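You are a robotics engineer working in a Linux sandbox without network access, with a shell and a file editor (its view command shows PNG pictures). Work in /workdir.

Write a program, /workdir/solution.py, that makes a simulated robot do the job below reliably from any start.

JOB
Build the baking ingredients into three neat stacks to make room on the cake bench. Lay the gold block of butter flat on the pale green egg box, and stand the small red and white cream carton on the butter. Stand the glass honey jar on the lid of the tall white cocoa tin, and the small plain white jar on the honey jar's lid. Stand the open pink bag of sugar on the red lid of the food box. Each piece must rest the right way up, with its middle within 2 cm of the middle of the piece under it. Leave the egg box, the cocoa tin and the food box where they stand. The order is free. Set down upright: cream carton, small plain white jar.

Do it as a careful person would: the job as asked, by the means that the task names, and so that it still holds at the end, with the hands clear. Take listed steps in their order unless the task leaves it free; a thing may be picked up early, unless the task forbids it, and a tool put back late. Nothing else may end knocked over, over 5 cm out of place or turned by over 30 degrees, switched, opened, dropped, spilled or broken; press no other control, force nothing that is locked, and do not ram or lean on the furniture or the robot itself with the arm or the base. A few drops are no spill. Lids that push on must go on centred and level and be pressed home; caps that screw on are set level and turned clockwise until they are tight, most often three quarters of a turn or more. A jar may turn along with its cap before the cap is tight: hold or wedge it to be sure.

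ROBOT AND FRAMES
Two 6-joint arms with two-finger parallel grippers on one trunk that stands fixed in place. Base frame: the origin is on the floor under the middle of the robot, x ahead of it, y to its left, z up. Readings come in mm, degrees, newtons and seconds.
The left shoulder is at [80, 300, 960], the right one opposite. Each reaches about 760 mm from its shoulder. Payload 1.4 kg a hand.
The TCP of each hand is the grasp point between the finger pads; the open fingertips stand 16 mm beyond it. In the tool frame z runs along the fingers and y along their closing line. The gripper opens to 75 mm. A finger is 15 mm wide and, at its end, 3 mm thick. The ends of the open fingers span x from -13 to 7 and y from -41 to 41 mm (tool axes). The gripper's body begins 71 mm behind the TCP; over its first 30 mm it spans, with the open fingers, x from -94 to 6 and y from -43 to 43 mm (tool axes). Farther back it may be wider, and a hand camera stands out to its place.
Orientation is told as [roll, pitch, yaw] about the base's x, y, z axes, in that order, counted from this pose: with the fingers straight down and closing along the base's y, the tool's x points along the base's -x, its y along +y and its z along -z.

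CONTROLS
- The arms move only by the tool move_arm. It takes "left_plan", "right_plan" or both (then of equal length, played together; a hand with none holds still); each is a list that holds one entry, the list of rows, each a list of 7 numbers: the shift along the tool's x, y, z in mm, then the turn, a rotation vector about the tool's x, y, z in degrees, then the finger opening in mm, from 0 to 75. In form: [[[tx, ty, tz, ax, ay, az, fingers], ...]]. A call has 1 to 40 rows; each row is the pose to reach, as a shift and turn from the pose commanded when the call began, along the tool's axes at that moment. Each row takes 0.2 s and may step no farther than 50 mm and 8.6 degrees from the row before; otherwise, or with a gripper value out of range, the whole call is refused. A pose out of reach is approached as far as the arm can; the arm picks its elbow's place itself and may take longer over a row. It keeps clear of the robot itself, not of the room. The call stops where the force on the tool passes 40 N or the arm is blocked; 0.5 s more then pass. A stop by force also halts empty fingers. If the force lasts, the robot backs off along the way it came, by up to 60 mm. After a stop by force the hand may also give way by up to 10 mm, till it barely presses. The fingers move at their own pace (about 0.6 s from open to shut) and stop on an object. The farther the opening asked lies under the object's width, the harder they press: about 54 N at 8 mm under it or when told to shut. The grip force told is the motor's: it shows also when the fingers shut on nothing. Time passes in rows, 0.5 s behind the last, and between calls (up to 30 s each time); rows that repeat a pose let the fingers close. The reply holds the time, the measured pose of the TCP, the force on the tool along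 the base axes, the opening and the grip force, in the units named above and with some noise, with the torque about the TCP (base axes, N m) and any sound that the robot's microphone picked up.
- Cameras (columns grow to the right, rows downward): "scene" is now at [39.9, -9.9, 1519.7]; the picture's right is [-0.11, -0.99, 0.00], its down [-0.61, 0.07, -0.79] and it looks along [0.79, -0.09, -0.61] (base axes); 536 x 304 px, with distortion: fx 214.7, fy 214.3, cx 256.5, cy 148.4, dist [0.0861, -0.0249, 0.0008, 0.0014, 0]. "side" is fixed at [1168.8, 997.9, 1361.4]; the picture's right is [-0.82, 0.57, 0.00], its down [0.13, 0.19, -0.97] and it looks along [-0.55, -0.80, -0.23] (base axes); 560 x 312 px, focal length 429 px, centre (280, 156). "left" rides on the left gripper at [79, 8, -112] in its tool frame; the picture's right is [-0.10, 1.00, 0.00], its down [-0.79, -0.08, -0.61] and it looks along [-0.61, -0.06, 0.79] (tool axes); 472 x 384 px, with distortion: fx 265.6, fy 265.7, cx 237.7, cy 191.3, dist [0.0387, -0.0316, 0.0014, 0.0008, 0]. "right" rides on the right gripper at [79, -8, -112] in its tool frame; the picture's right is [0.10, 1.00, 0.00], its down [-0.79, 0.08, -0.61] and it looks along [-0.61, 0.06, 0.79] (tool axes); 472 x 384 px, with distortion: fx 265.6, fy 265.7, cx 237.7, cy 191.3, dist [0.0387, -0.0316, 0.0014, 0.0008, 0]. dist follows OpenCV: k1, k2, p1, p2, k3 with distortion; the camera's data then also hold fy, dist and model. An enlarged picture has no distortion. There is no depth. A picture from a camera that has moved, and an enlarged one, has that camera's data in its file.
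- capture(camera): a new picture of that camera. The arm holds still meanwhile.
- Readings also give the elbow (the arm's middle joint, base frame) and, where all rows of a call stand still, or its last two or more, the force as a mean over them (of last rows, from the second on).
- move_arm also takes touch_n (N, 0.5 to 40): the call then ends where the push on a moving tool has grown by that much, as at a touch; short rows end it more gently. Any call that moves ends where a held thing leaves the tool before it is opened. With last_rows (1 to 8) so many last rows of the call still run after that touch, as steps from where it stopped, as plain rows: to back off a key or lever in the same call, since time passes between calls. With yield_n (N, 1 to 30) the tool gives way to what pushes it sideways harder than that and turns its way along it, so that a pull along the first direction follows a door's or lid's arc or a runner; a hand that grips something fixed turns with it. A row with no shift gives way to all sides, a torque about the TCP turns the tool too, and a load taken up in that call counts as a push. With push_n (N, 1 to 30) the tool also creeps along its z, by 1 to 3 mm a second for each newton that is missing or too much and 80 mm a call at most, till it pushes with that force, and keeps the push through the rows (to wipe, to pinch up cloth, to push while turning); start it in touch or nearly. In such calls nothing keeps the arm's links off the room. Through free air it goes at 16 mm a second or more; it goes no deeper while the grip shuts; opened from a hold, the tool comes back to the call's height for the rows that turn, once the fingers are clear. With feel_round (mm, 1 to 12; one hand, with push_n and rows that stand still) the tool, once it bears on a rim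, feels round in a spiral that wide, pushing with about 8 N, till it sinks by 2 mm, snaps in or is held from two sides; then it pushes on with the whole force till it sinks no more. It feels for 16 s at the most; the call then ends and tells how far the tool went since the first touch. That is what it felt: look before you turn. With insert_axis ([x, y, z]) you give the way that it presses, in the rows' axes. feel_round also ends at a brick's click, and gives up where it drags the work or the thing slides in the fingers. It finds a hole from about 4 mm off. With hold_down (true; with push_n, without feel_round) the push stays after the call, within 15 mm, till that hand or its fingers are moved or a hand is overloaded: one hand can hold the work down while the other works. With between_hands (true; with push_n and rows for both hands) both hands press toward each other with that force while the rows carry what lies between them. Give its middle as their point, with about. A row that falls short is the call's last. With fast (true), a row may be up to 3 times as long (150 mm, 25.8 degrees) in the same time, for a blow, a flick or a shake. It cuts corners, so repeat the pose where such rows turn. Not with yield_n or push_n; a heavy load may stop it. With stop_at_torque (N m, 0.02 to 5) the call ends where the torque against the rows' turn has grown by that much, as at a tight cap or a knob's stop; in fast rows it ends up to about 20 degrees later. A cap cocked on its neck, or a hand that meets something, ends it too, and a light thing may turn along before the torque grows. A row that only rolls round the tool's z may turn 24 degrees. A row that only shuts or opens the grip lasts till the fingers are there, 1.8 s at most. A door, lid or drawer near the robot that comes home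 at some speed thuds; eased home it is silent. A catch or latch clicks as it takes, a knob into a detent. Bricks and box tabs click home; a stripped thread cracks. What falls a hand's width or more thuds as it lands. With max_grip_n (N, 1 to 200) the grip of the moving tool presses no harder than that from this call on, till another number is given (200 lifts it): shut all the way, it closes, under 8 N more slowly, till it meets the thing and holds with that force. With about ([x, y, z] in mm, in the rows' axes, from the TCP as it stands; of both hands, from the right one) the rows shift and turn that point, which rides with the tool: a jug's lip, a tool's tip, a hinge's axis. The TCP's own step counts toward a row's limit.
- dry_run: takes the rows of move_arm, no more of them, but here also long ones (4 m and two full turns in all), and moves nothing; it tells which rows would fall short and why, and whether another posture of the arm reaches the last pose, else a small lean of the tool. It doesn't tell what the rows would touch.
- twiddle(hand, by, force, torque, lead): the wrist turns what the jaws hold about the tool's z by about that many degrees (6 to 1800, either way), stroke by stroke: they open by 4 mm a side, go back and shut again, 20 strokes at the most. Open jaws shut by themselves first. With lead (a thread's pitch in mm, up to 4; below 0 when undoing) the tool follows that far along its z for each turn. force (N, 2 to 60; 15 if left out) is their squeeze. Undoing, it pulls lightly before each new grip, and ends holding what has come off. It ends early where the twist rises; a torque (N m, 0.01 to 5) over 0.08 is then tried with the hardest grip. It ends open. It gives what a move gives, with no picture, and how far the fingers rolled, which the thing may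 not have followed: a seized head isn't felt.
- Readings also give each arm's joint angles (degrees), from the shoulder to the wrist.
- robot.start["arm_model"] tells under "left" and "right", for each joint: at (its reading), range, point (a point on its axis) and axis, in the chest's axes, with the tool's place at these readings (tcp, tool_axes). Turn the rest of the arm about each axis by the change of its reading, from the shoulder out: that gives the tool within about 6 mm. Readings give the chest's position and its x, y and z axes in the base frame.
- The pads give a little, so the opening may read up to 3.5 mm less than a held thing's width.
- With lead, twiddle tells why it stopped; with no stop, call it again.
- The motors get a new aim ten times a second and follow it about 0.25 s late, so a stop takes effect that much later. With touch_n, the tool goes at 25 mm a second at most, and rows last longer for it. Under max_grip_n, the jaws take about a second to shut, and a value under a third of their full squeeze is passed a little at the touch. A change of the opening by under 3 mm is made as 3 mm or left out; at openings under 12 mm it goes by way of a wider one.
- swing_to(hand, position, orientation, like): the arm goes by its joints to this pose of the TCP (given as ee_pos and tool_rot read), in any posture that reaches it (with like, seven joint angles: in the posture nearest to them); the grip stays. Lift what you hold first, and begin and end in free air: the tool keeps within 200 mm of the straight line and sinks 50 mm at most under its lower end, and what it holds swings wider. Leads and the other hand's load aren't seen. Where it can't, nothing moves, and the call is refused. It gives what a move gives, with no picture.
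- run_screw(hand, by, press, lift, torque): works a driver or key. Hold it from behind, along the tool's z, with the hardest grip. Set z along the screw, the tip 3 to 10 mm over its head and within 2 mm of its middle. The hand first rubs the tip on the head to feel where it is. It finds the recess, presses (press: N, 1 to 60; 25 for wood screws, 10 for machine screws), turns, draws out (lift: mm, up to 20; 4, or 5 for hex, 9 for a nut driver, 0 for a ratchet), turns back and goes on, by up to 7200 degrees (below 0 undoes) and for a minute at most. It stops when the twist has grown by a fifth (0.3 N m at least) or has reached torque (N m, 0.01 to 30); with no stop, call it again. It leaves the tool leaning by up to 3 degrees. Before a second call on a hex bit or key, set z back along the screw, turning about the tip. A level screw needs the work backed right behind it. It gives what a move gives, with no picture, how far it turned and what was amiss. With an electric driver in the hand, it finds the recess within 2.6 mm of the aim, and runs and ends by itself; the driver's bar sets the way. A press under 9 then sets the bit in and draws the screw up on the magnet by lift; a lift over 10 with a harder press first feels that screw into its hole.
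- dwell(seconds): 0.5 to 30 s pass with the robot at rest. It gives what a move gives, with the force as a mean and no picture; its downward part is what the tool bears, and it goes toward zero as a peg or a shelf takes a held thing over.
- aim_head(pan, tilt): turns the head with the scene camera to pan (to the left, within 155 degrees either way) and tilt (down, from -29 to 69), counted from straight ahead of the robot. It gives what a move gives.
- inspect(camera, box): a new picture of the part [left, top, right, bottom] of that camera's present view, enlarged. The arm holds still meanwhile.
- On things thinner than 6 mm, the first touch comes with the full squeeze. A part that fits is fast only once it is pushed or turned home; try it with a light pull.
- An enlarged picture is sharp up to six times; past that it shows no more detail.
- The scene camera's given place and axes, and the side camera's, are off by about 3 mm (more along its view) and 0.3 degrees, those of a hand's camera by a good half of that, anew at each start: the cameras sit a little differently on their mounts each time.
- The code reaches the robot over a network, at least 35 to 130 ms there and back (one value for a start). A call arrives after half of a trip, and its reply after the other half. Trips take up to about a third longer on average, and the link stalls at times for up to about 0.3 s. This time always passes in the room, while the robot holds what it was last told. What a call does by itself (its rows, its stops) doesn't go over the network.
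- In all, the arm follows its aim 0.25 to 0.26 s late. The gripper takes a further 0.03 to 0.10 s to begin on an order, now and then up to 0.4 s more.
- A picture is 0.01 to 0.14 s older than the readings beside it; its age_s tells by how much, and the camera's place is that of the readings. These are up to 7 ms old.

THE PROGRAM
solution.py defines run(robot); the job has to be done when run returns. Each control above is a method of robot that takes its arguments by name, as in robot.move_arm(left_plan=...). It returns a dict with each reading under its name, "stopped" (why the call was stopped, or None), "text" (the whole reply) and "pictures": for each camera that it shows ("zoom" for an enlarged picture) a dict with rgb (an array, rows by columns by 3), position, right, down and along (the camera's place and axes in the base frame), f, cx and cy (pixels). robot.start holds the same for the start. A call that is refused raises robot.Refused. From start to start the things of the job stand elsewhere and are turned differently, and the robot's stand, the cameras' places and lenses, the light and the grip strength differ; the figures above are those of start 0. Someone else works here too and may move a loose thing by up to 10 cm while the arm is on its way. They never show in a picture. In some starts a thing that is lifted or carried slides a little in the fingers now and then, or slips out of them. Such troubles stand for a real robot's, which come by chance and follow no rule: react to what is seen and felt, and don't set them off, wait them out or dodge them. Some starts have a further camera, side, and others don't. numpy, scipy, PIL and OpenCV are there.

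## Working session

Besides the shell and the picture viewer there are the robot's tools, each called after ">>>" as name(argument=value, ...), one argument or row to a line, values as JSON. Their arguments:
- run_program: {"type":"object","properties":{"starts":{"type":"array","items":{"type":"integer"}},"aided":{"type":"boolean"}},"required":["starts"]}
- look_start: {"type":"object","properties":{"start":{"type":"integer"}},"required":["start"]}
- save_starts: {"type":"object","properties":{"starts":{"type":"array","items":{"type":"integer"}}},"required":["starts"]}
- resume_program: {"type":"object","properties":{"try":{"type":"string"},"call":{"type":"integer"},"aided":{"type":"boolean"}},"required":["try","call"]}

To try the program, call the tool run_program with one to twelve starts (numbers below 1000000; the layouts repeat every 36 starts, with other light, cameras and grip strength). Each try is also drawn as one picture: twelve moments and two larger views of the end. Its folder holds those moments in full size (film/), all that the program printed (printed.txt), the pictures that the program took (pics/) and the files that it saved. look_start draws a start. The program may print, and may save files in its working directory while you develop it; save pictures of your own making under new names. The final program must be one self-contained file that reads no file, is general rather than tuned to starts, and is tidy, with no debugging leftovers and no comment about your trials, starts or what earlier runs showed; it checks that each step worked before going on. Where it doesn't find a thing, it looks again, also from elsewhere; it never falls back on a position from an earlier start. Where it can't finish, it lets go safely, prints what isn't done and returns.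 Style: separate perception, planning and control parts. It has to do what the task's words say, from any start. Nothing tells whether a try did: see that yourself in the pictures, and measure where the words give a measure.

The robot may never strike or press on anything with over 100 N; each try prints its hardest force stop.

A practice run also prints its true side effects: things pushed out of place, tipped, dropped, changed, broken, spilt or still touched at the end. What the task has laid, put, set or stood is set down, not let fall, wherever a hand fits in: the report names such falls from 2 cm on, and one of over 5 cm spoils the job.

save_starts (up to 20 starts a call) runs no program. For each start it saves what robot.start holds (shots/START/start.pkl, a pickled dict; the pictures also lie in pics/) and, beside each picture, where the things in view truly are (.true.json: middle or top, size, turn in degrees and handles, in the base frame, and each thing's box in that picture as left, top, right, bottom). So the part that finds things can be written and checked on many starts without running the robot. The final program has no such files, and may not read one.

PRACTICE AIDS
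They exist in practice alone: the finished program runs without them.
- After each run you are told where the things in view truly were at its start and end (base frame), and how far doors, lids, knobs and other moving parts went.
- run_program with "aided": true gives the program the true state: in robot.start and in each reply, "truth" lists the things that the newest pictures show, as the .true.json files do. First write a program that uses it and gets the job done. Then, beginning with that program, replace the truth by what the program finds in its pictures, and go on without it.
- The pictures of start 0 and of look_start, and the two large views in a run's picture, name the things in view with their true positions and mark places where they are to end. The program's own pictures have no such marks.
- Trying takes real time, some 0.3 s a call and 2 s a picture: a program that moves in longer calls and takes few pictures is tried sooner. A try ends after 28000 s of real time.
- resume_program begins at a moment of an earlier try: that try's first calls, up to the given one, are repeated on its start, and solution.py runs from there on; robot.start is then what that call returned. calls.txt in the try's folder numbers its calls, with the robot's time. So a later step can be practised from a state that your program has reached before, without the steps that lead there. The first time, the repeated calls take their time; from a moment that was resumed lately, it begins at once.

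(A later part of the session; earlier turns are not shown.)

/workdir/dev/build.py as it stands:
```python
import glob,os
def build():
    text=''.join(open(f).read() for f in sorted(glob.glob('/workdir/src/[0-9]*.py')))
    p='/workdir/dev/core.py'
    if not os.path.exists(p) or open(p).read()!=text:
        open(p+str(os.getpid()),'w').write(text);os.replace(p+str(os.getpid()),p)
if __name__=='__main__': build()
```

```bash
cd /workdir; cat src/60_planning.py
```

```text
# ======================================================================================
# Planning: the room that an arm takes
# ======================================================================================

WIDE_OPEN, STANDOFF = 75.0, 80.0
LIFTS = (38, 30, 23, 16)  # the first that is within reach

# Spheres as (x, y, z, radius) in the left tool's frame; a finger's y counts from its pad.
FINGER = np.array([(x, y, z, radius) for xs, y, z, radius in (
    ((-11, 5), 1.5, 14, 2.5), ((-14, 5), 3.5, 0, 4), ((-25, -10, 2), 6, -20, 6.5),
    ((-55, -25, 0), 12, -45, 12), ((-78, -50, -25, -2), 24, -65, 13)) for x in xs])
PALM = np.array([(x, y, -75, 17) for x in (-78, -45, -10) for y in (-30, 0, 30)]
                + [(-44, 0, -110, 30), (-44, 0, -150, 30), (15, 0, -120, 8), (35, 0, -120, 8), (55, 4, -120, 8),
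                   (85, 8, -120, 18)])
ARM_SHARES = np.array([np.interp(np.arange(6), [at - 1, at, at + 1], [0, 1, 0])
                       for at in np.r_[1:3:1 / 6, 3, 3.5]])
ARM_RADIUS = 45.0


def finger_spheres(opening):
    finger = FINGER + [0, opening / 2, 0, 0]
    return np.concatenate([finger, finger * [1, -1, 1, 1]])


def arm_spheres(model, frames, joints, opening=WIDE_OPEN):
    """Centres and radii of spheres that cover an arm and its hand."""
    hand = np.concatenate([finger_spheres(opening), PALM * [1, np.sign(model.kinematics.pillar[1]), 1, 1]])
    arm = carry(model.seat, ARM_SHARES @ model.kinematics.skeleton(joints))
    return np.concatenate([carry(frames, hand[:, :3]), arm], -2), np.r_[hand[:, 3], [ARM_RADIUS] * len(ARM_SHARES)]


def hull_points(thing):
    outline = outline_points(*thing.kind.footprint, 3, 3)
    return carry(thing.pose, np.array([(x, y, z) for x, y in outline for z in (0, thing.kind.height / 2)]))


def margins(model, stances, bench, load=None):
    """For each stance the gap to the bench and its things, the reach to spare, and the joints.

    A load is a thing placed in the tool's frame.
    """
    frames = stance_frames(stances)
    joints, room = model.solve(frames)
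    gaps, fine = np.zeros(room.shape), room > 0
    centres, radii = arm_spheres(model, frames[fine], joints[fine])
    if load is not None:
        centres = np.concatenate([centres, carry(frames[fine], hull_points(load))], -2)
        radii = np.pad(radii, (0, centres.shape[-2] - len(radii)))
    gaps[fine] = (bench.distance(centres) - radii).min(axis=-1)
    return gaps, room, joints


def shifted(stances, back=0.0, up=0.0):
    """Stances drawn back along the fingers and raised."""
    shift = up * Z - back * stance_frames(stances)[..., :3, 2]
    return stances + np.concatenate([shift, 0 * shift], -1)


def on_side(side, stances):
    """Stances of the left hand, mirrored for the right one."""
    return np.array(stances, float) * np.array([1, SIDES[side]])[[0, 1, 0, 1, 0, 1]]


def stance_distance(a, b):
    return np.maximum(length(b[..., :3] - a[..., :3]), 5.5 * length(b[..., 3:] - a[..., 3:]))


PARKED = (130, 520, 1030, 60, 10, 0)
SIGHTING_STANCES = ((270, 280, 1070, 25, 50, 90), (260, 180, 1250, -30, 65, 90), (490, 200, 1170, -40, 70, 90),
                    (500, 40, 1160, 0, 72, 90), (380, 250, 1150, -10, 30, 0), (480, -50, 1165, -15, 57, -90),
                    (520, 170, 1155, -45, 52, -90), (480, 280, 1200, 15, 45, -70), (440, 380, 1210, 0, 75, -95))
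LOOKING_STANCES = ((330, 360, 1110, -25, 42, 0), (320, 190, 1120, -10, 40, 0), (330, 40, 1130, -30, 45, 0))


# ======================================================================================
# Planning: grips and their order
# ======================================================================================

LEANS = np.r_[0:40:10, 40:101:5]
HEADINGS = np.arange(-102.0, 103, 6)
LEAST_GAP, LEAST_ROOM = -1.0, 6.0


@dataclass(frozen=True, eq=False)
class Move:
    """One piece taken from where it stands to a goal, by one hand."""

    side: str
    piece: Thing
    goal: Thing
    grip: np.ndarray  # height over the piece's foot, distance back from its middle, lean
    pick: np.ndarray
    place: np.ndarray
    cost: float

    @property
    def load(self):
        """The piece in the tool's frame, with its x along the hand's heading."""
        return Thing(self.goal.kind, np.linalg.inv(stance_frames(self.place)) @ self.goal.pose)

    def aimed_at(self, piece):
        """The same move for a piece that stands a little differently."""
        turned = wrap(piece.yaw - self.piece.yaw, piece.kind.symmetry) if piece.kind.symmetry else 0
        position = piece.pose[:3, 3] + turn(Z, turned) @ (self.pick[:3] - self.piece.pose[:3, 3])
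        return replace(self, piece=piece, pick=np.r_[position, self.pick[3] + turned, self.pick[4:]])


def grip_stances(foot, grips, headings):
    """Stances for each grip and heading at a piece with its foot at this point."""
    height, back, lean, heading = np.broadcast_arrays(*grips.T[..., None], headings)
    xy = foot[:2] - back[..., None] * direction(heading)
    return np.stack([xy[..., 0], xy[..., 1], foot[2] + height, heading, lean, 0 * lean], -1)


def grips_for(kind):
    """The grips at which the palm and the camera stay clear of the piece."""
    grips = np.array(list(itertools.product(kind.grip_heights, kind.grip_backs, LEANS)), float)
    piece = Thing(kind, np.eye(4))
    palms = carry(stance_frames(grip_stances(np.zeros(3), grips, 0)[:, 0]), PALM[:, :3])
    return grips[(piece.distance(palms) - PALM[:, 3]).min(axis=-1) > 5]


def grip_costs(model, stances, bench):
    """How hard it is to come to each stance along the fingers and to lift from it; infinite if it can't be done."""
    gap, room, joints = margins(model, stances, bench)
    for back, up in ((0, LIFTS[-1]), (STANDOFF, 0), (STANDOFF * 0.6, 0), (STANDOFF * 0.3, 0)):
        fine = (gap > LEAST_GAP) & (room > LEAST_ROOM)
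        more_gap, more_room, _ = margins(model, shifted(stances[fine], back, up), bench)
        gap[fine], room[fine] = np.minimum(gap[fine], more_gap), np.minimum(room[fine], more_room)
    headroom = model.solve(stance_frames(shifted(stances, up=LIFTS[0])))[1]
    costs = (np.maximum(15 - gap, 0) / 4) ** 2 + 2 * np.maximum(3 - gap, 0) ** 2
    costs += (np.maximum(40 - np.minimum(room, headroom), 0) / 14) ** 2
    costs += ((joints[..., 4] - 90) / 35) ** 2 + (joints[..., 5] / 60) ** 2
    return np.where((gap > LEAST_GAP) & (room > LEAST_ROOM), costs, np.inf)


def lifted(model, stance):
    stances = np.array([shifted(stance, up=lift) for lift in LIFTS])
    return stances[np.argmax(np.minimum(model.solve(stance_frames(stances))[1], LEAST_ROOM))]


def pick_stances(piece, grips):
    """For each grip the stances that take a piece, and what it costs where the fingers come at it askew."""
    kind = piece.kind
    headings = wrap(piece.yaw + np.arange(0, 360, kind.symmetry)) if kind.symmetry else HEADINGS
    skews = np.tile(kind.grip_skews, len(headings))
    stances = np.repeat(grip_stances(piece.pose[:3, 3], grips, headings), len(kind.grip_skews), axis=1)
    stances[..., 3] += skews
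    fingers = finger_spheres(WIDE_OPEN)
    leeway = (piece.distance(carry(stance_frames(stances), fingers[:, :3])) - fingers[:, 3]).min(axis=-1)
    return stances, np.where((skews == 0) | (leeway > 2), np.abs(skews) / 2, np.inf)


def cheapest(stances, costs):
    """For each grip its best stance, and the cost of that."""
    best = np.arange(len(stances)), np.argmin(costs, axis=1)
    return stances[best], costs[best]


def top_middle(thing):
    return np.r_[thing.xy, thing.top]


class Planner:
    """Chooses the hand, the grip and the order, and sets pieces aside where that is needed."""

    TIGHT = 14.0  # the cost above which a detour is weighed up

    def __init__(self, models):
        self.models = models
        self.setbacks, self.failures = [], []

    def note_setback(self, move, by_chance):
        """A piece that gives trouble is left till later; a grip that does so is avoided."""
        self.setbacks.append(move.piece.kind)
        if not by_chance or self.setbacks.count(move.piece.kind) > 2:
            self.failures.append(move)

    def picks(self, bench, kind):
        """The ways to take a piece: for each hand its grips, their stances and their costs."""
        grips = grips_for(kind)
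        choices, askew = pick_stances(bench.things[kind], grips)
        result = {}
        for side, model in self.models.items():
            stances, costs = cheapest(choices, askew + grip_costs(model, choices, bench.without(kind)))
            costs += (grips[:, 1] / 14) ** 2 + 0.4 * np.argmax(grips[:, :1] == kind.grip_heights, axis=1) ** 3
            costs += sum(8.0 * (np.abs(grips[:, 2] - failure.grip[2]) <= 10) for failure in self.failures
                         if (failure.piece.kind, failure.side) == (kind, side))
            fine = np.isfinite(costs)
            if fine.any():
                result[side] = grips[fine], stances[fine], costs[fine]
        return result

    def move(self, bench, kind, foot, picks=None):
        """The best way to bring a piece's foot to a point, or None."""
        moves = []
        for side, (grips, stances, costs) in (self.picks(bench, kind) if picks is None else picks).items():
            choices = grip_stances(foot, grips, HEADINGS)
            places, more = cheapest(choices, grip_costs(self.models[side], choices, bench.without(kind)))
            i = np.argmin(costs + more)
            goal = Thing.standing(kind, foot, places[i, 3], foot[2])
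            moves.append(Move(side, bench.things[kind], goal, grips[i], stances[i], places[i], costs[i] + more[i]))
        return min((move for move in moves if np.isfinite(move.cost)), key=lambda move: move.cost, default=None)

    def stacking(self, bench, kind):
        return self.move(bench, kind, top_middle(bench.things[RESTS_ON[kind]]))

    @staticmethod
    def due(bench):
        """The pieces that are free to be put on a support that is ready for them."""
        return [kind for kind, support in RESTS_ON.items()
                if kind in bench.things and not bench.is_stacked(kind) and not bench.is_covered(kind)
                and bench.is_stacked(support)]

    def sequence(self, bench):
        """The cheapest of the longest rows of stacking moves."""
        rows = {frozenset(): (0.0, [], bench)}
        for _ in RESTS_ON:
            longer = {}
            for done, (cost, moves, state) in rows.items():
                for move in filter(None, (self.stacking(state, kind) for kind in self.due(state))):
                    key = done | {move.piece.kind}
                    total = cost + move.cost - len(moves) * max(self.setbacks.count(move.piece.kind) - 1, 0)
                    if total < longer.get(key, [np.inf])[0]:
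                        longer[key] = total, moves + [move], state.with_thing(move.goal)
            if not longer:
                break
            rows = longer
        return min(rows.values(), key=lambda row: row[0])[1]

    def detour(self, bench, wanted):
        """The cheapest move that sets a piece aside so that a wanted one can be stacked, and the cost of both."""
        options = []
        for kind in RESTS_ON:
            if kind not in bench.things or bench.is_stacked(kind) or bench.is_covered(kind):
                continue
            picks, rest = self.picks(bench, kind), bench.without(kind)
            helped = [other for other in wanted if other is kind or self.stacking(rest, other)]
            if not picks or not helped:
                continue
            for move in filter(None, (self.move(bench, kind, spot, picks) for spot in free_spots(bench, kind))):
                for after in filter(None, (self.stacking(bench.with_thing(move.goal), other) for other in helped)):
                    options.append((move.cost + after.cost + length(move.goal.xy - move.piece.xy) / 150, move))
        return min(options, key=lambda option: option[0], default=(np.inf, None))

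    def next_move(self, bench):
        moves = self.sequence(bench)
        if not moves:
            return self.detour(bench, self.due(bench))[1]
        if moves[0].cost > self.TIGHT:
            cost, detour = self.detour(bench, [moves[0].piece.kind])
            if cost < moves[0].cost - 4:
                return detour
        return moves[0]


def free_spots(bench, kind):
    """Points on the counter's bare front strip, among the things, with room for a piece."""
    ys = [thing.xy[1] for thing in bench.things.values()]
    radius = length(kind.footprint[:2])
    depths = kind.footprint[0] + np.array([18, 65])
    spots = grid(depths, np.arange(min(ys) - 120, max(ys) + 100, 40), COUNTER_Z).reshape(-1, 3)
    spots[:, 0] += bench.edge[0] + bench.edge[1] * spots[:, 1]
    room = np.min([thing.distance(spots + 10 * Z) for thing in bench.others(kind)], axis=0)
    return spots[(room > radius + 15) & (length(spots[:, :2] - bench.things[kind].xy) > 20)]


# ======================================================================================
# Planning: routes
# ======================================================================================

class Router:
    """Finds a way between two stances that is clear of everything. A load stays level, low and far from the edge."""

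    VIA_COST, BLOCKED = 40.0, 1e5

    def __init__(self, model, start, goal, bench, load=None):
        self.model, self.bench, self.load = model, bench, load
        self.ends = np.array([start, goal], float)
        self.margins_at_ends = margins(model, self.ends, bench, load)[:2]
        self.freedom = np.array([1, 1, 1, 1, load is None, 0])
        self.random = np.random.default_rng(0)

    def way(self):
        """The stances to pass through, the goal last."""
        for _ in range(4):
            knots = self._refine(self._rough_knots())
            ways = [knots[kept] for kept in ([0, 3], [0, 1, 3], [0, 2, 3], [0, 1, 2, 3])]
            costs = [self._costs(way[:-1], way[1:]).sum() + self.VIA_COST * len(way) for way in ways]
            if min(costs) < self.BLOCKED:
                return ways[np.argmin(costs)][1:]
        raise Trouble("there is no clear way")

    def _rough_knots(self):
        """The ends with two stances between them, from a scattered lot."""
        start, goal = self.ends
        vias = self._scatter()
        first, last = self._costs(start, vias), self._costs(vias, goal)
        guesses = first[:, None] + 2 * stance_distance(vias[:, None], vias) + last
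        i, j = np.divmod(np.argsort(guesses, axis=None)[:400], len(vias))
        best = np.argmin(first[i] + self._costs(vias[i], vias[j]) + last[j])
        return np.array([start, vias[i[best]], vias[j[best]], goal])

    def _refine(self, knots):
        for spread, i in itertools.product((40, 30, 20, 12, 8), (1, 2)):
            steps = self.random.normal(size=(30, 6)) * self.freedom * [1, 1, 1, 0.2, 0.2, 0]
            trials = np.concatenate([knots[[i]], knots[i] + spread * steps])
            knots[i] = trials[np.argmin(self._costs(knots[i - 1], trials) + self._costs(trials, knots[i + 1]))]
        return knots

    def _scatter(self, count=600):
        """Free stances straight above both ends, and round about the line between them."""
        start, goal = self.ends
        above = [shifted(end, up=height) for end in self.ends for height in (20, 45, 70, 100, 135, 170)]
        shares = np.clip(self.random.uniform(-0.4, 1.4, (count, 2)), 0, 1)[:, [0, 0, 1, 0, 0, 0]]
        offsets = self.random.uniform([-200, -140, 0, -20, -15, 0], [90, 140, 260, 20, 30, 0], (count, 6))
        sizes = self.random.random((count, 2))[:, [0, 0, 1, 0, 0, 0]] ** [1, 1, 2, 1, 1, 1]
        stances = np.concatenate([above, start + (goal - start) * shares + offsets * sizes * self.freedom])
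        gaps, room, _ = margins(self.model, stances, self.bench, self.load)
        return stances[np.argsort((gaps < 12) | (room < 12), kind="stable")[:80]]

    def _costs(self, starts, ends):
        """The cost of straight legs; above BLOCKED if they pass too near to something or out of reach."""
        lengths = stance_distance(starts, ends)
        shares = np.linspace(0, 1, int(lengths.max() / 20) + 3)[:, None]
        stances = starts[..., None, :] * (1 - shares) + ends[..., None, :] * shares
        gaps, room, _ = margins(self.model, stances, self.bench, self.load)
        shortfall = 0
        for found, at_ends in zip((gaps, room), self.margins_at_ends):
            eased = at_ends - 2 + 0.1 * stance_distance(stances[..., None, :], self.ends)
            shortfall += np.maximum(np.minimum(12, eased.min(axis=-1)) - found, 0).max(axis=-1)
        weights = 1 + (np.maximum(45 - gaps, 0) / 8) ** 2 + (np.maximum(30 - room, 0) / 12) ** 2
        if self.load is not None:
            feet = carry(stance_frames(stances), self.load.pose[None, :3, 3])[..., 0, :]
            height, depth = feet[..., 2] - COUNTER_Z, self.bench.depth(feet)
            weights += height / 40 * (1 + np.maximum(110 - depth, 0) / 40) + np.maximum(45 - depth, 0) / 4
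        return lengths * weights.mean(axis=-1) + self.BLOCKED * (np.sign(shortfall) + shortfall)
```

```bash
cd /workdir; cat src/70_control.py src/80_job.py
```

```text
# ======================================================================================
# Control
# ======================================================================================

FREE, LADEN, CAREFUL = 42.0, 24.0, 10.0  # paces, mm a row
MOST_ROWS = 40


@dataclass(frozen=True, eq=False)
class Leg:
    """A stance to go to, the pace, and whether the arm is to bear its load there."""

    stance: np.ndarray
    pace: float
    bears: bool = False


def pose_gap(wanted, found):
    """Shift and turn from one pose to another, along the base's axes."""
    return six_of(frame(wanted[:3, 3] - found[:3, 3], wanted[:3, :3] @ found[:3, :3].T))


def small_steps(poses):
    """The poses after the first, with more put between them where a step is too long for a row."""
    result = []
    for before, after in zip(poses, poses[1:]):
        step = six_of(np.linalg.inv(before) @ after)
        count = int(max(length(step[:3]) / 48, length(step[3:]) / 8.3)) + 1
        result += [before @ nudge(step * i / count) for i in range(1, count + 1)]
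    return np.array(result)


class Hand:
    """Drives one soft arm to true stances: each joint is commanded ahead by what friction and the load take."""

    GIVE = np.degrees(1e-3) / np.array([80, 80, 80, 10.5, 10, 10])  # degrees for each N mm
    FRICTION = np.array([0.55, 0.5, 0.55, 0.75, 0.45, 0.55])        # degrees, till better is learnt
    LOAD_FRICTION = np.array([0, 0.13, 0.15, 0.04, 0.04, 0])        # shares of the sag
    SURPLUS = 0.08     # a load is carried a little high, so that it lands as the arm lets go of its weight

    def __init__(self, robot, side):
        start = robot.start
        chest = frame(start["chest position"], np.array(start["chest axes"]).T)
        self.robot, self.side = robot, side
        self.kinematics = Kinematics(start["arm_model"][side], chest)
        self.model = ArmModel(self.kinematics)
        self.joints, self.play = self.kinematics.at, np.zeros(6)
        self._read(start)
        self.command = self.read_pose
        self.stance, self.bears = np.r_[self.read_pose[:3, 3], 0, 0, 0], False
        self.friction, self.bias = self.FRICTION, np.zeros(6)
        self.fingers, self.load, self.held_width = WIDE_OPEN, None, 0.0

    def _read(self, reply):
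        rotation = Rotation.from_euler("xyz", reply[f"{self.side}_tool_rot"], degrees=True).as_matrix()
        self.read_pose = frame(reply[f"{self.side}_ee_pos"], rotation @ FINGERS_DOWN)
        joints = self.kinematics.inverse(self.read_pose)[0]
        self.play = np.clip(self.play + self.joints - joints, -ArmModel.PLAY, ArmModel.PLAY)
        self.joints = joints
        self.opening = reply[f"{self.side}_opening"]

    @property
    def pose(self):
        """Where the tool truly is."""
        return self.model.correction(self.joints, self.play) @ self.read_pose

    @property
    def error(self):
        return pose_gap(stance_frames(self.stance), self.pose)

    def _sag(self, joints):
        if self.load is None:
            return np.zeros_like(joints)
        return self.load.kind.weight * self.GIVE * self.kinematics.levers(joints, self.load.middle)

    def sag_at(self, stance):
        """How far from its command the tool would hang with the load in the air."""
        joints = self.model.solve(stance_frames(stance))[0]
        sag = self._sag(joints)
        lead = sag * (1 + self.LOAD_FRICTION) + np.sign(sag) * self.friction
        return length(pose_gap(*self.kinematics.forward(np.array([joints, joints + lead])))[:3])

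    def _path(self, legs):
        """A stance and the share of the load borne for each row, easing in and out of every leg."""
        knots = np.array([[*knot.stance, knot.bears] for knot in (self, *legs)], float)
        weight = 0 if self.load is None else self.load.kind.weight
        rows = np.maximum(1.5 * stance_distance(knots[:-1, :6], knots[1:, :6]) / [leg.pace for leg in legs],
                          np.abs(np.diff(knots[:, 6])) * (2 + 0.7 * weight))
        if self.load is not None:
            rows *= min(1, (MOST_ROWS - 2 - len(legs)) / (rows.sum() + 1))
        path = []
        for start, end, count in zip(knots, knots[1:], rows.astype(int) + 1):
            share = np.arange(1, count + 1)[:, None] / count
            path += list(start + (end - start) * share * share * (3 - 2 * share))
        path = np.array(path + path[-1:])
        return path[:, :6], path[:, 6:]

    def _trends(self, joints):
        """For each row, the way in which each joint has to slide, from -1 to 1."""
        steps = np.diff(joints, axis=0, prepend=[self.joints + self.play]) / 0.15
        return np.array(list(itertools.accumulate(steps, lambda trend, step: np.clip(trend + step, -1, 1),
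                                                  initial=np.zeros(6)))[1:])

    def _commands(self, joints, sags, trends):
        leads = self.bias + (1 + self.SURPLUS) * sags + trends * (self.friction + self.LOAD_FRICTION * np.abs(sags))
        return self.kinematics.forward(np.clip(joints + leads, *(self.kinematics.limits + [1, -1]).T))

    def _learn(self, wanted, trend):
        missing = (wanted - self.joints - self.play) * np.abs(trend)
        self.friction = np.clip(self.friction + 0.45 * missing * trend, 0.05, 1.7)
        self.bias = np.clip(self.bias + 0.3 * missing, -0.8, 0.8)

    def _play(self, poses, **options):
        """Send poses as rows; gives the reason if the robot stopped."""
        poses = small_steps([self.command, *poses])
        for first in range(0, len(poses), MOST_ROWS):
            part = poses[first:first + MOST_ROWS]
            rows = [[*row, self.fingers] for row in six_of(np.linalg.inv(self.command) @ part).round(3).tolist()]
            reply = self.robot.move_arm(**{f"{self.side}_plan": [rows]}, **options)
            self._read(reply)
            if reply["stopped"]:
                self.command = self.read_pose
                return reply["stopped"]
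            self.command = part[-1]
        return ""

    def go(self, *legs):
        """Move along the legs; with a load, in a single call."""
        stances, shares = self._path(legs)
        joints = self.model.solve(stance_frames(stances))[0]
        sags = shares * self._sag(joints)
        trends = self._trends(joints + self.SURPLUS * sags)
        stopped = self._play(self._commands(joints, sags, trends))
        self.stance, self.bears = stances[-1], legs[-1].bears
        if self.load is not None and ("left the tool" in stopped or abs(self.opening - self.held_width) > 3.5):
            name, self.load = self.load.kind.name, None
            self._catch_up(stances)
            raise Mishap(f"the {name} slipped out of the fingers")
        if stopped:
            self._catch_up(stances)
            raise Trouble(f"the {self.side} arm {stopped}")
        if self.load is None:
            self._learn(joints[-1], trends[-1])

    def _catch_up(self, stances):
        """Hold the tool where a move along these stances has left it."""
        self.stance = stances[np.argmin(length((stances[:, :3] - self.pose[:3, 3]) * [1, 1, 0.3]))]
        self.stay()
        self.bears = self.load is not None
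        self.synchronise()

    def stay(self):
        """Take the place where the tool has got to as the one that is wanted."""
        self.stance = np.r_[self.pose[:3, 3], self.stance[3:]]

    def synchronise(self):
        """Command the wanted stance outright, so that later rows count from a known pose."""
        joints = self.model.solve(stance_frames(self.stance))[0]
        command = self._commands(joints, self.bears * self._sag(joints), 0)
        angles = Rotation.from_matrix(command[:3, :3] @ FINGERS_DOWN).as_euler("xyz", degrees=True)
        try:
            reply = self.robot.swing_to(hand=self.side, position=command[:3, 3].tolist(), orientation=angles.tolist())
        except self.robot.Refused:
            return
        self._read(reply)
        self.command = command

    def settle(self, tolerance=1.5):
        """Take out what friction leaves; gives the distance that remains."""
        for _ in range(4):
            error = self.error
            if length(error[:3]) < tolerance and length(error[3:]) < 0.6 * tolerance:
                break
            self.go(Leg(self.stance, CAREFUL))
        return length(self.error[:3])

    def close_in(self, stance):
        """Go where the fingers may touch something, without learning that as friction; gives the distance left."""
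        learnt = self.friction, self.bias
        self.go(Leg(stance, CAREFUL))
        distance = self.settle(2.0)
        self.friction, self.bias = learnt
        return distance

    def _set_fingers(self, opening, **options):
        self.fingers = opening
        self._play([self.command] * 4, **options)

    def grip(self, load):
        self._set_fingers(0.0, max_grip_n=load.kind.squeeze)
        if not -11 < self.opening - 2 * load.kind.footprint[1] < 5:
            raise Trouble(f"the fingers did not close on the {load.kind.name}")
        self.load, self.held_width = load, self.opening

    def set_down(self, legs, stance):
        """Carry the load along the legs and land it; gives whether it has come to stand on something."""
        self.go(*legs, *(Leg(shifted(stance, up=-3), CAREFUL, bears) for bears in (True, False)))
        return self._rest()

    def _rest(self):
        """Take the strain off the arm; gives whether the tool stays up, which it can't with a load that hangs free."""
        for _ in range(3):
            self.stay()
            self.go(Leg(self.stance, CAREFUL))
            if self.error[2] < 3:
                return True
        return False

    def release(self):
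        """Open the fingers; a load that still hangs in them is let down first."""
        if self.bears:
            with contextlib.suppress(Trouble):
                self._rest()
        self._set_fingers(WIDE_OPEN)
        self.load, self.bears = None, False
        self.stay()

    def wait(self):
        self._read(self.robot.dwell(seconds=0.5))


# ======================================================================================
# The job
# ======================================================================================

class Job:
    MOST_MOVES, MOST_SEARCHES = 20, 4
    LEAST_FIXES = 3
    MOST_SLIDE = 14.0
    # A call that ends with the tool sagging much more than this counts as blocked, and the load sinks.
    MOST_SAG_OVER_COUNTER, MOST_SAG_OVER_STACK = 76.0, 62.0

    def __init__(self, robot):
        self.robot = robot
        self.hands = {side: Hand(robot, side) for side in SIDES}
        self.planner = Planner({})
        self.lookout = None

    @property
    def bench(self):
        return self.lookout.bench

    def set_up(self):
        """Take the arms out of the picture, find out how they truly move, and find the things."""
        for hand in self.hands.values():
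            back = hand.stance - [60, 0, 0, 0, 0, 0]
            hand.go(*(Leg(stance, FREE) for stance in (back, shifted(back, up=100), on_side(hand.side, PARKED))))
            hand.synchronise()
        self.lookout = Lookout(self.robot, self.hands)
        grain = Grain(self.lookout.last_view.picture)
        self.lookout.search([view for hand in self.hands.values() for view in self.calibrate(hand, grain)])
        self.lookout.survey()

    def calibrate(self, hand, grain):
        """Show a hand's camera the counter, and give its views; an arm that can't be placed by them is not used."""
        calibration = Calibration(hand.kinematics, grain)
        for offset in (0, [-25, 30, 0, 0, -4, 0]):
            sightings = []
            for stance in on_side(hand.side, np.add(SIGHTING_STANCES, offset)):
                hand.go(Leg(stance, FREE))
                hand.wait()
                sightings.append(self.lookout.sighting(hand))
            hand.go(Leg(on_side(hand.side, PARKED), FREE))
            calibration.add_all(sightings)
            if len(calibration.fixes) >= self.LEAST_FIXES:
                self.planner.models[hand.side] = hand.model = calibration.model
                casts = [colour_cast(sighting.true_picture(hand.model)) for sighting in sightings]
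                self.lookout.casts[hand.side] = np.median(casts, axis=0)
                return [self.lookout.hand_view(hand, sighting) for sighting in sightings]
        return []

    def look_round(self):
        """Look for missing things with the hands' cameras too, from before the counter."""
        views = []
        for hand in (self.hands[side] for side in self.planner.models):
            for stance in on_side(hand.side, LOOKING_STANCES):
                with contextlib.suppress(Trouble):
                    self.travel(hand, stance)
                    hand.wait()
                    views.append(self.lookout.hand_view(hand, self.lookout.sighting(hand)))
            self.park(hand)
        self.lookout.survey()
        self.lookout.search(views)

    def travel(self, hand, goal):
        hand.go(*(Leg(stance, FREE) for stance in Router(hand.model, hand.stance, goal, self.bench).way()))

    def park(self, hand):
        try:
            self.travel(hand, on_side(hand.side, PARKED))
        except Trouble:
            hand.go(Leg(shifted(hand.stance, back=50, up=30), CAREFUL))
            self.travel(hand, on_side(hand.side, PARKED))
        hand.synchronise()

    def laden_way(self, hand, move, start, end):
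        """The legs that carry a move's piece to just above a stance."""
        router = Router(hand.model, start, lifted(hand.model, end), self.bench.without(move.piece.kind), move.load)
        return [Leg(stance, LADEN, True) for stance in router.way()]

    def take(self, hand, move):
        kind = move.piece.kind
        hand.go(Leg(shifted(move.pick, back=0.75 * STANDOFF), CAREFUL))
        if hand.settle() > 6 or hand.close_in(move.pick) > 6:
            raise Trouble(f"the {hand.side} hand does not get to the {kind.name}")
        hand.grip(move.load)

    def transfer(self, hand, move, way):
        """Lift, carry and set down, with a look after the lift and before the landing if the load is light enough."""
        kind, aloft = move.piece.kind, lifted(hand.model, move.pick)
        gripped = self.lookout.load_picture(hand)
        legs, slide = [Leg(move.pick, CAREFUL, True), Leg(aloft, CAREFUL, True)], 0
        if hand.sag_at(aloft) < self.MOST_SAG_OVER_COUNTER:
            hand.go(*legs)
            legs, slide = [], slide_between(gripped, self.lookout.load_picture(hand), self.bench)
            if slide > self.MOST_SLIDE:
                hand.set_down([], shifted(move.pick, up=slide))
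                raise Mishap(f"the {kind.name} slid in the fingers")
        legs += way
        if hand.sag_at(way[-1].stance) < self.MOST_SAG_OVER_STACK:
            hand.go(*legs)
            legs, slide = [], slide_between(gripped, self.lookout.load_picture(hand), self.bench)
            if move.goal.foot > COUNTER_Z:
                self.lookout.check_support(hand, RESTS_ON[kind])
        stands = hand.set_down(legs, shifted(move.place, up=min(slide, self.MOST_SLIDE)))
        offset = hand.pose[:3, 3] - move.place[:3]
        if not (stands and length(offset[:2]) < 16 and -10 < offset[2] < 30):
            legs = [Leg(hand.stance, CAREFUL, True), Leg(way[-1].stance, CAREFUL, True)]
            hand.set_down(legs + self.laden_way(hand, move, way[-1].stance, move.pick), move.pick)
            raise Trouble(f"the {kind.name} did not come to rest where it should")
        self.lookout.bench = self.bench.with_thing(move.goal)

    def carry_out(self, move):
        """Make one move; if it goes wrong with the piece in the air, the piece is put back."""
        hand = self.hands[move.side]
        self.travel(hand, shifted(move.pick, back=STANDOFF))
        hand.settle(3.0)
        move = move.aimed_at(self.lookout.look_closely(hand, move.piece.kind))
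        way = self.laden_way(hand, move, lifted(hand.model, move.pick), move.place)
        try:
            self.take(hand, move)
            self.transfer(hand, move, way)
        except Trouble:
            if hand.bears:
                hand.set_down(self.laden_way(hand, move, hand.stance, move.pick), move.pick)
            raise
        finally:
            hand.release()
            hand.go(Leg(shifted(hand.stance, back=STANDOFF), CAREFUL))

    def work(self):
        self.set_up()
        searches = 0
        for _ in range(self.MOST_MOVES):
            if self.bench.missing and searches < self.MOST_SEARCHES:
                searches += 1
                self.look_round()
            move = self.planner.next_move(self.bench)
            if move is None:
                return
            try:
                self.carry_out(move)
            except Trouble as trouble:
                print(f"Trying again: {trouble}.")
                self.planner.note_setback(move, by_chance=isinstance(trouble, Mishap))
            self.park(self.hands[move.side])
            self.lookout.survey(handled=move.piece.kind)

    def report(self):
        for kind, support in RESTS_ON.items():
            off_centre = self.bench.off_centre(kind) if self.lookout else np.inf
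            if off_centre < 20:
                print(f"The {kind.name} stands on the {support.name}, {off_centre:.0f} mm from its middle.")
            else:
                print(f"Not done: the {kind.name} does not stand on the middle of the {support.name}.")


def run(robot):
    job = Job(robot)
    try:
        job.work()
    except (Trouble, robot.Refused) as trouble:
        print(f"Giving up: {trouble}.")
    job.report()
```

```bash
cd /workdir; export OMP_NUM_THREADS=1; python3 dev/build.py; cat dev/spy.py | head -120; cat dev/tend.py
```

```text
"""Dev-only logging round the program in core.py."""
import sys,pickle,time,json,traceback,warnings; sys.path.insert(0,'/workdir/dev')
import core
from core import *
from xlib import watchdog
warnings.simplefilter('ignore')
np.set_printoptions(linewidth=220,suppress=True,precision=1)
NAMES={'butter pack':BUTTER,'egg box':EGG_BOX,'light cream carton':CARTON,'honey jar':HONEY_JAR,'small jar':SMALL_JAR,'bag of sugar':SUGAR,'cocoa tin':COCOA_TIN,'food box':FOOD_BOX}
class Spy:
    def __init__(s,robot):
        s.r=robot;s.start=robot.start;s.Refused=robot.Refused;s.truth={};s.t=0;s.n=0;s.last=robot.start;s.note(robot.start);s.rec=[]
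    def note(s,r):
        s.t=r.get('time_s',s.t)
        if 'left_ee_pos' in r: s.last=r
        T={NAMES[o['name']]:o for o in r.get('truth') or [] if o['name'] in NAMES}
        for o in r.get('truth') or []:
            k,h=(FOOD_BOX,68) if o['name']=='lid' and o['size'][0]>160 else (SMALL_JAR,70) if o['name']=='jar lid' else (COCOA_TIN,129) if o['name']=='lid' and 80<o['size'][0]<95 else (None,0)
            if k and k not in T: z=o['foot_top_z'][1];T[k]=dict(o,centre=[*o['centre'][:2],z-h/2-2],foot_top_z=[z-h,z])
        for k,o in T.items():
            old=s.truth.get(k);s.truth[k]=o
            if old and (length(np.subtract(old['centre'],o['centre']))>2.5 or abs(old['tilt']-o['tilt'])>1):
                print(f'      truth {k.name}: {old["centre"]} -> {o["centre"]} foot {o["foot_top_z"][0]} yaw {o["yaw"]} tilt {o["tilt"]}')
    def __getattr__(s,name):
        f=getattr(s.r,name)
        def call(**kw):
            try: r=f(**kw)
            except s.Refused as e: print('      ! refused',name,e);raise
            s.n+=1;s.note(r)
            for k in r:
                if 'reach' in k or 'sound' in k or 'heard' in k: print('      !',k,r[k])
            if r.get('stopped'): print('      ! stopped',r['stopped'])
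            return r
        return call
def true_thing(spy,k):
    o=spy.truth.get(k)
    return o and Thing.standing(k,o['centre'][:2],o['yaw'],o['foot_top_z'][0])
def wrap_method(cls,name,before=None,after=None):
    f=getattr(cls,name)
    def g(*a,**kw):
        if before: before(*a,**kw)
        r=f(*a,**kw)
        if after: after(r,*a,**kw)
        return r
    setattr(cls,name,g)
def say(m): return m and f'{m.piece.kind.name}:{m.side} grip{m.grip} pick{m.pick[:4]} place{m.place[:4]} cost {m.cost:.1f}'+('' if m.goal.foot>915 else ' PARK')
P=lambda p:(cv2.imencode('.png',p.rgb)[1],p.pose,p.focal,p.centre,np.packbits(p.valid))
def unP(t):
    rgb=cv2.imdecode(t[0],1);return Picture(rgb,t[1],t[2],t[3],np.unpackbits(t[4])[:rgb.shape[0]*rgb.shape[1]].reshape(rgb.shape[:2])>0)
def run(robot,verbose=True,seconds=5000):
    sys.stdout=open('log.txt','w',buffering=1);watchdog(seconds);spy=Spy(robot);T=lambda:f'[{spy.t:6.1f} #{spy.n}]'
    def state(h): return f'{h.side[0]} at{h.pose[:3,3]} err{h.error} dq{(h.kinematics.inverse(h.command)[0]-h.joints)} gap {length(h.command[:3,3]-h.read_pose[:3,3]):.0f} {f"B{h.sag_at(h.stance):.0f}" if h.bears else ""} open {h.opening} f{np.array(spy.last[h.side+"_wrist_force"])}'
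    if verbose: wrap_method(Hand,'go',after=lambda r,h,*l:print(T(),'  go',len(l),l[-1].pace,state(h)))
    wrap_method(Hand,'settle',after=lambda r,h,*a:print(T(),f' settled {r:.1f} F',h.friction*10,'b',h.bias*10))
    wrap_method(Hand,'_set_fingers',after=lambda r,h,*a,**k:print(T(),' fingers',a,k,state(h),spy.last[h.side+'_grasp_force']))
    wrap_method(Planner,'next_move',after=lambda r,*a:print(T(),'MOVE',say(r)))
    wrap_method(Calibration,'add_all',after=lambda r,c,s:(print(T(),'CAL',len(c.fixes),c.errors[[0,1,2,3,4,5,12,13,14,15,16]]),record('cal',None,errors=c.errors,sight=[(P(x.picture),x.joints,x.play) for x in s])))
    def record(tag,L,**more):
        d=dict(tag=tag,n=spy.n,truth={k.name:o for k,o in spy.truth.items()},**more)
        if L: d.update(casts=dict(L.casts),edge=L.bench.edge,bench={k.name:t.pose for k,t in L.bench.things.items()},beliefs={k.name:b for k,b in L.beliefs.items()})
        pickle.dump(d,REC);REC.flush()
    REC=open('rec.pkl','wb')
    wrap_method(Lookout,'__init__',after=lambda r,L,*a:record('pano',L,pic=P(L.last_view.picture),model=spy.start['arm_model'],chest=(spy.start['chest position'],spy.start['chest axes'])))
    wrap_method(Lookout,'scene_view',after=lambda r,L,*a:record('scene',L,pic=P(r.picture),why=sys._getframe(2).f_code.co_name,held=[(h.load.kind.name,h.pose@h.load.pose) for h in L.hands.values() if h.load is not None]))
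    wrap_method(Lookout,'hand_view',after=lambda r,L,h,s:record('hand',L,pic=P(r.picture),side=h.side,pose=h.pose,joints=s.joints,play=s.play,read=s.picture.pose))
    wrap_method(Lookout,'load_picture',after=lambda r,L,h:record('load',L,pic=P(r[0]),kind=r[1].kind.name,held=r[1].pose,side=h.side,pose=h.pose,bears=h.bears))
    def off(t):
        tt=true_thing(spy,t.kind);k=t.kind
        return f'{t.pose[:3,3]-tt.pose[:3,3]}'+(f'{wrap(t.yaw-tt.yaw,k.symmetry):.0f}d' if k.symmetry else '') if tt else f'@{t.pose[:3,3]}'
    F=[]
    wrap_method(Lookout,'_follow',after=lambda r,L,k,v:F.append(f'follow {k.name[:5]} {off(r) if r else "GONE"}'))
    wrap_method(core,'likeness',after=lambda r,t,*a:F.append(f'~{t.kind.name[:5]} '+('?' if r is None else f'{r:.2f}')))
    def flush(tag): print(T(),tag,' | '.join(F));F.clear()
    wrap_method(Lookout,'search',before=lambda L,v:setattr(L,'was',L.bench.missing),after=lambda r,L,v:L.was and print(T(),'SEARCH',' | '.join(f'{k.name[:5]} {L.beliefs[k]:.2f} {off(L.bench.things[k])}' if k in L.bench.things else f'{k.name[:5]} LOST' for k in L.was)))
    wrap_method(Lookout,'survey',after=lambda r,L,**k:(flush('SURVEY'),record('bench',L)))
    Q=[];wrap_method(core,'fit_outline',after=lambda r,*a:Q.append(r[1]))
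    wrap_method(Lookout,'look_closely',after=lambda r,L,h,k:(flush('REVIEW'),print(T(),'CLOSE',k.name,h.side,off(r),f'lat {(r.middle-L.bench.things[k].middle)@h.pose[:3,1]:.1f} edges {Q[-1]:.2f}')))
    wrap_method(Lookout,'check_support',after=lambda r,*a:flush('SUPPORT'))
    def slid(r,b,a,bench):
        tb=true_thing(spy,a[1].kind);print(T(),'SLIDE',a[1].kind.name,r,*(('true foot-held',round(tb.foot-a[1].foot,1),'tilt',spy.truth[tb.kind]['tilt']) if tb else ()))
    wrap_method(core,'slide_between',after=slid)
    if HOOK: HOOK(spy)
    try: core.run(spy)
    except Exception: traceback.print_exc(file=sys.stdout)
    print(T(),'END cpu',time.process_time())
HOOK=None
from recs import *
for run in sys.argv[1:]:
    R=load(run);Tr=truth(R[-1]);side={d['kind']:d['side'][0] for d in R if d['tag']=='load'};T0=truth([d for d in R if d['tag']=='scene'][0])
    print(run[4:].ljust(9),' | '.join(f'{k.name[:5]} {side.get(k.name)} {str((Tr[k].xy-Tr[s].xy).round().astype(int)):9}' for k,s in RESTS_ON.items() if k in Tr and s in Tr),'|| moved',*(f'{length(Tr[k].xy-T0[k].xy):.0f}' for k in (EGG_BOX,FOOD_BOX,COCOA_TIN)))
```

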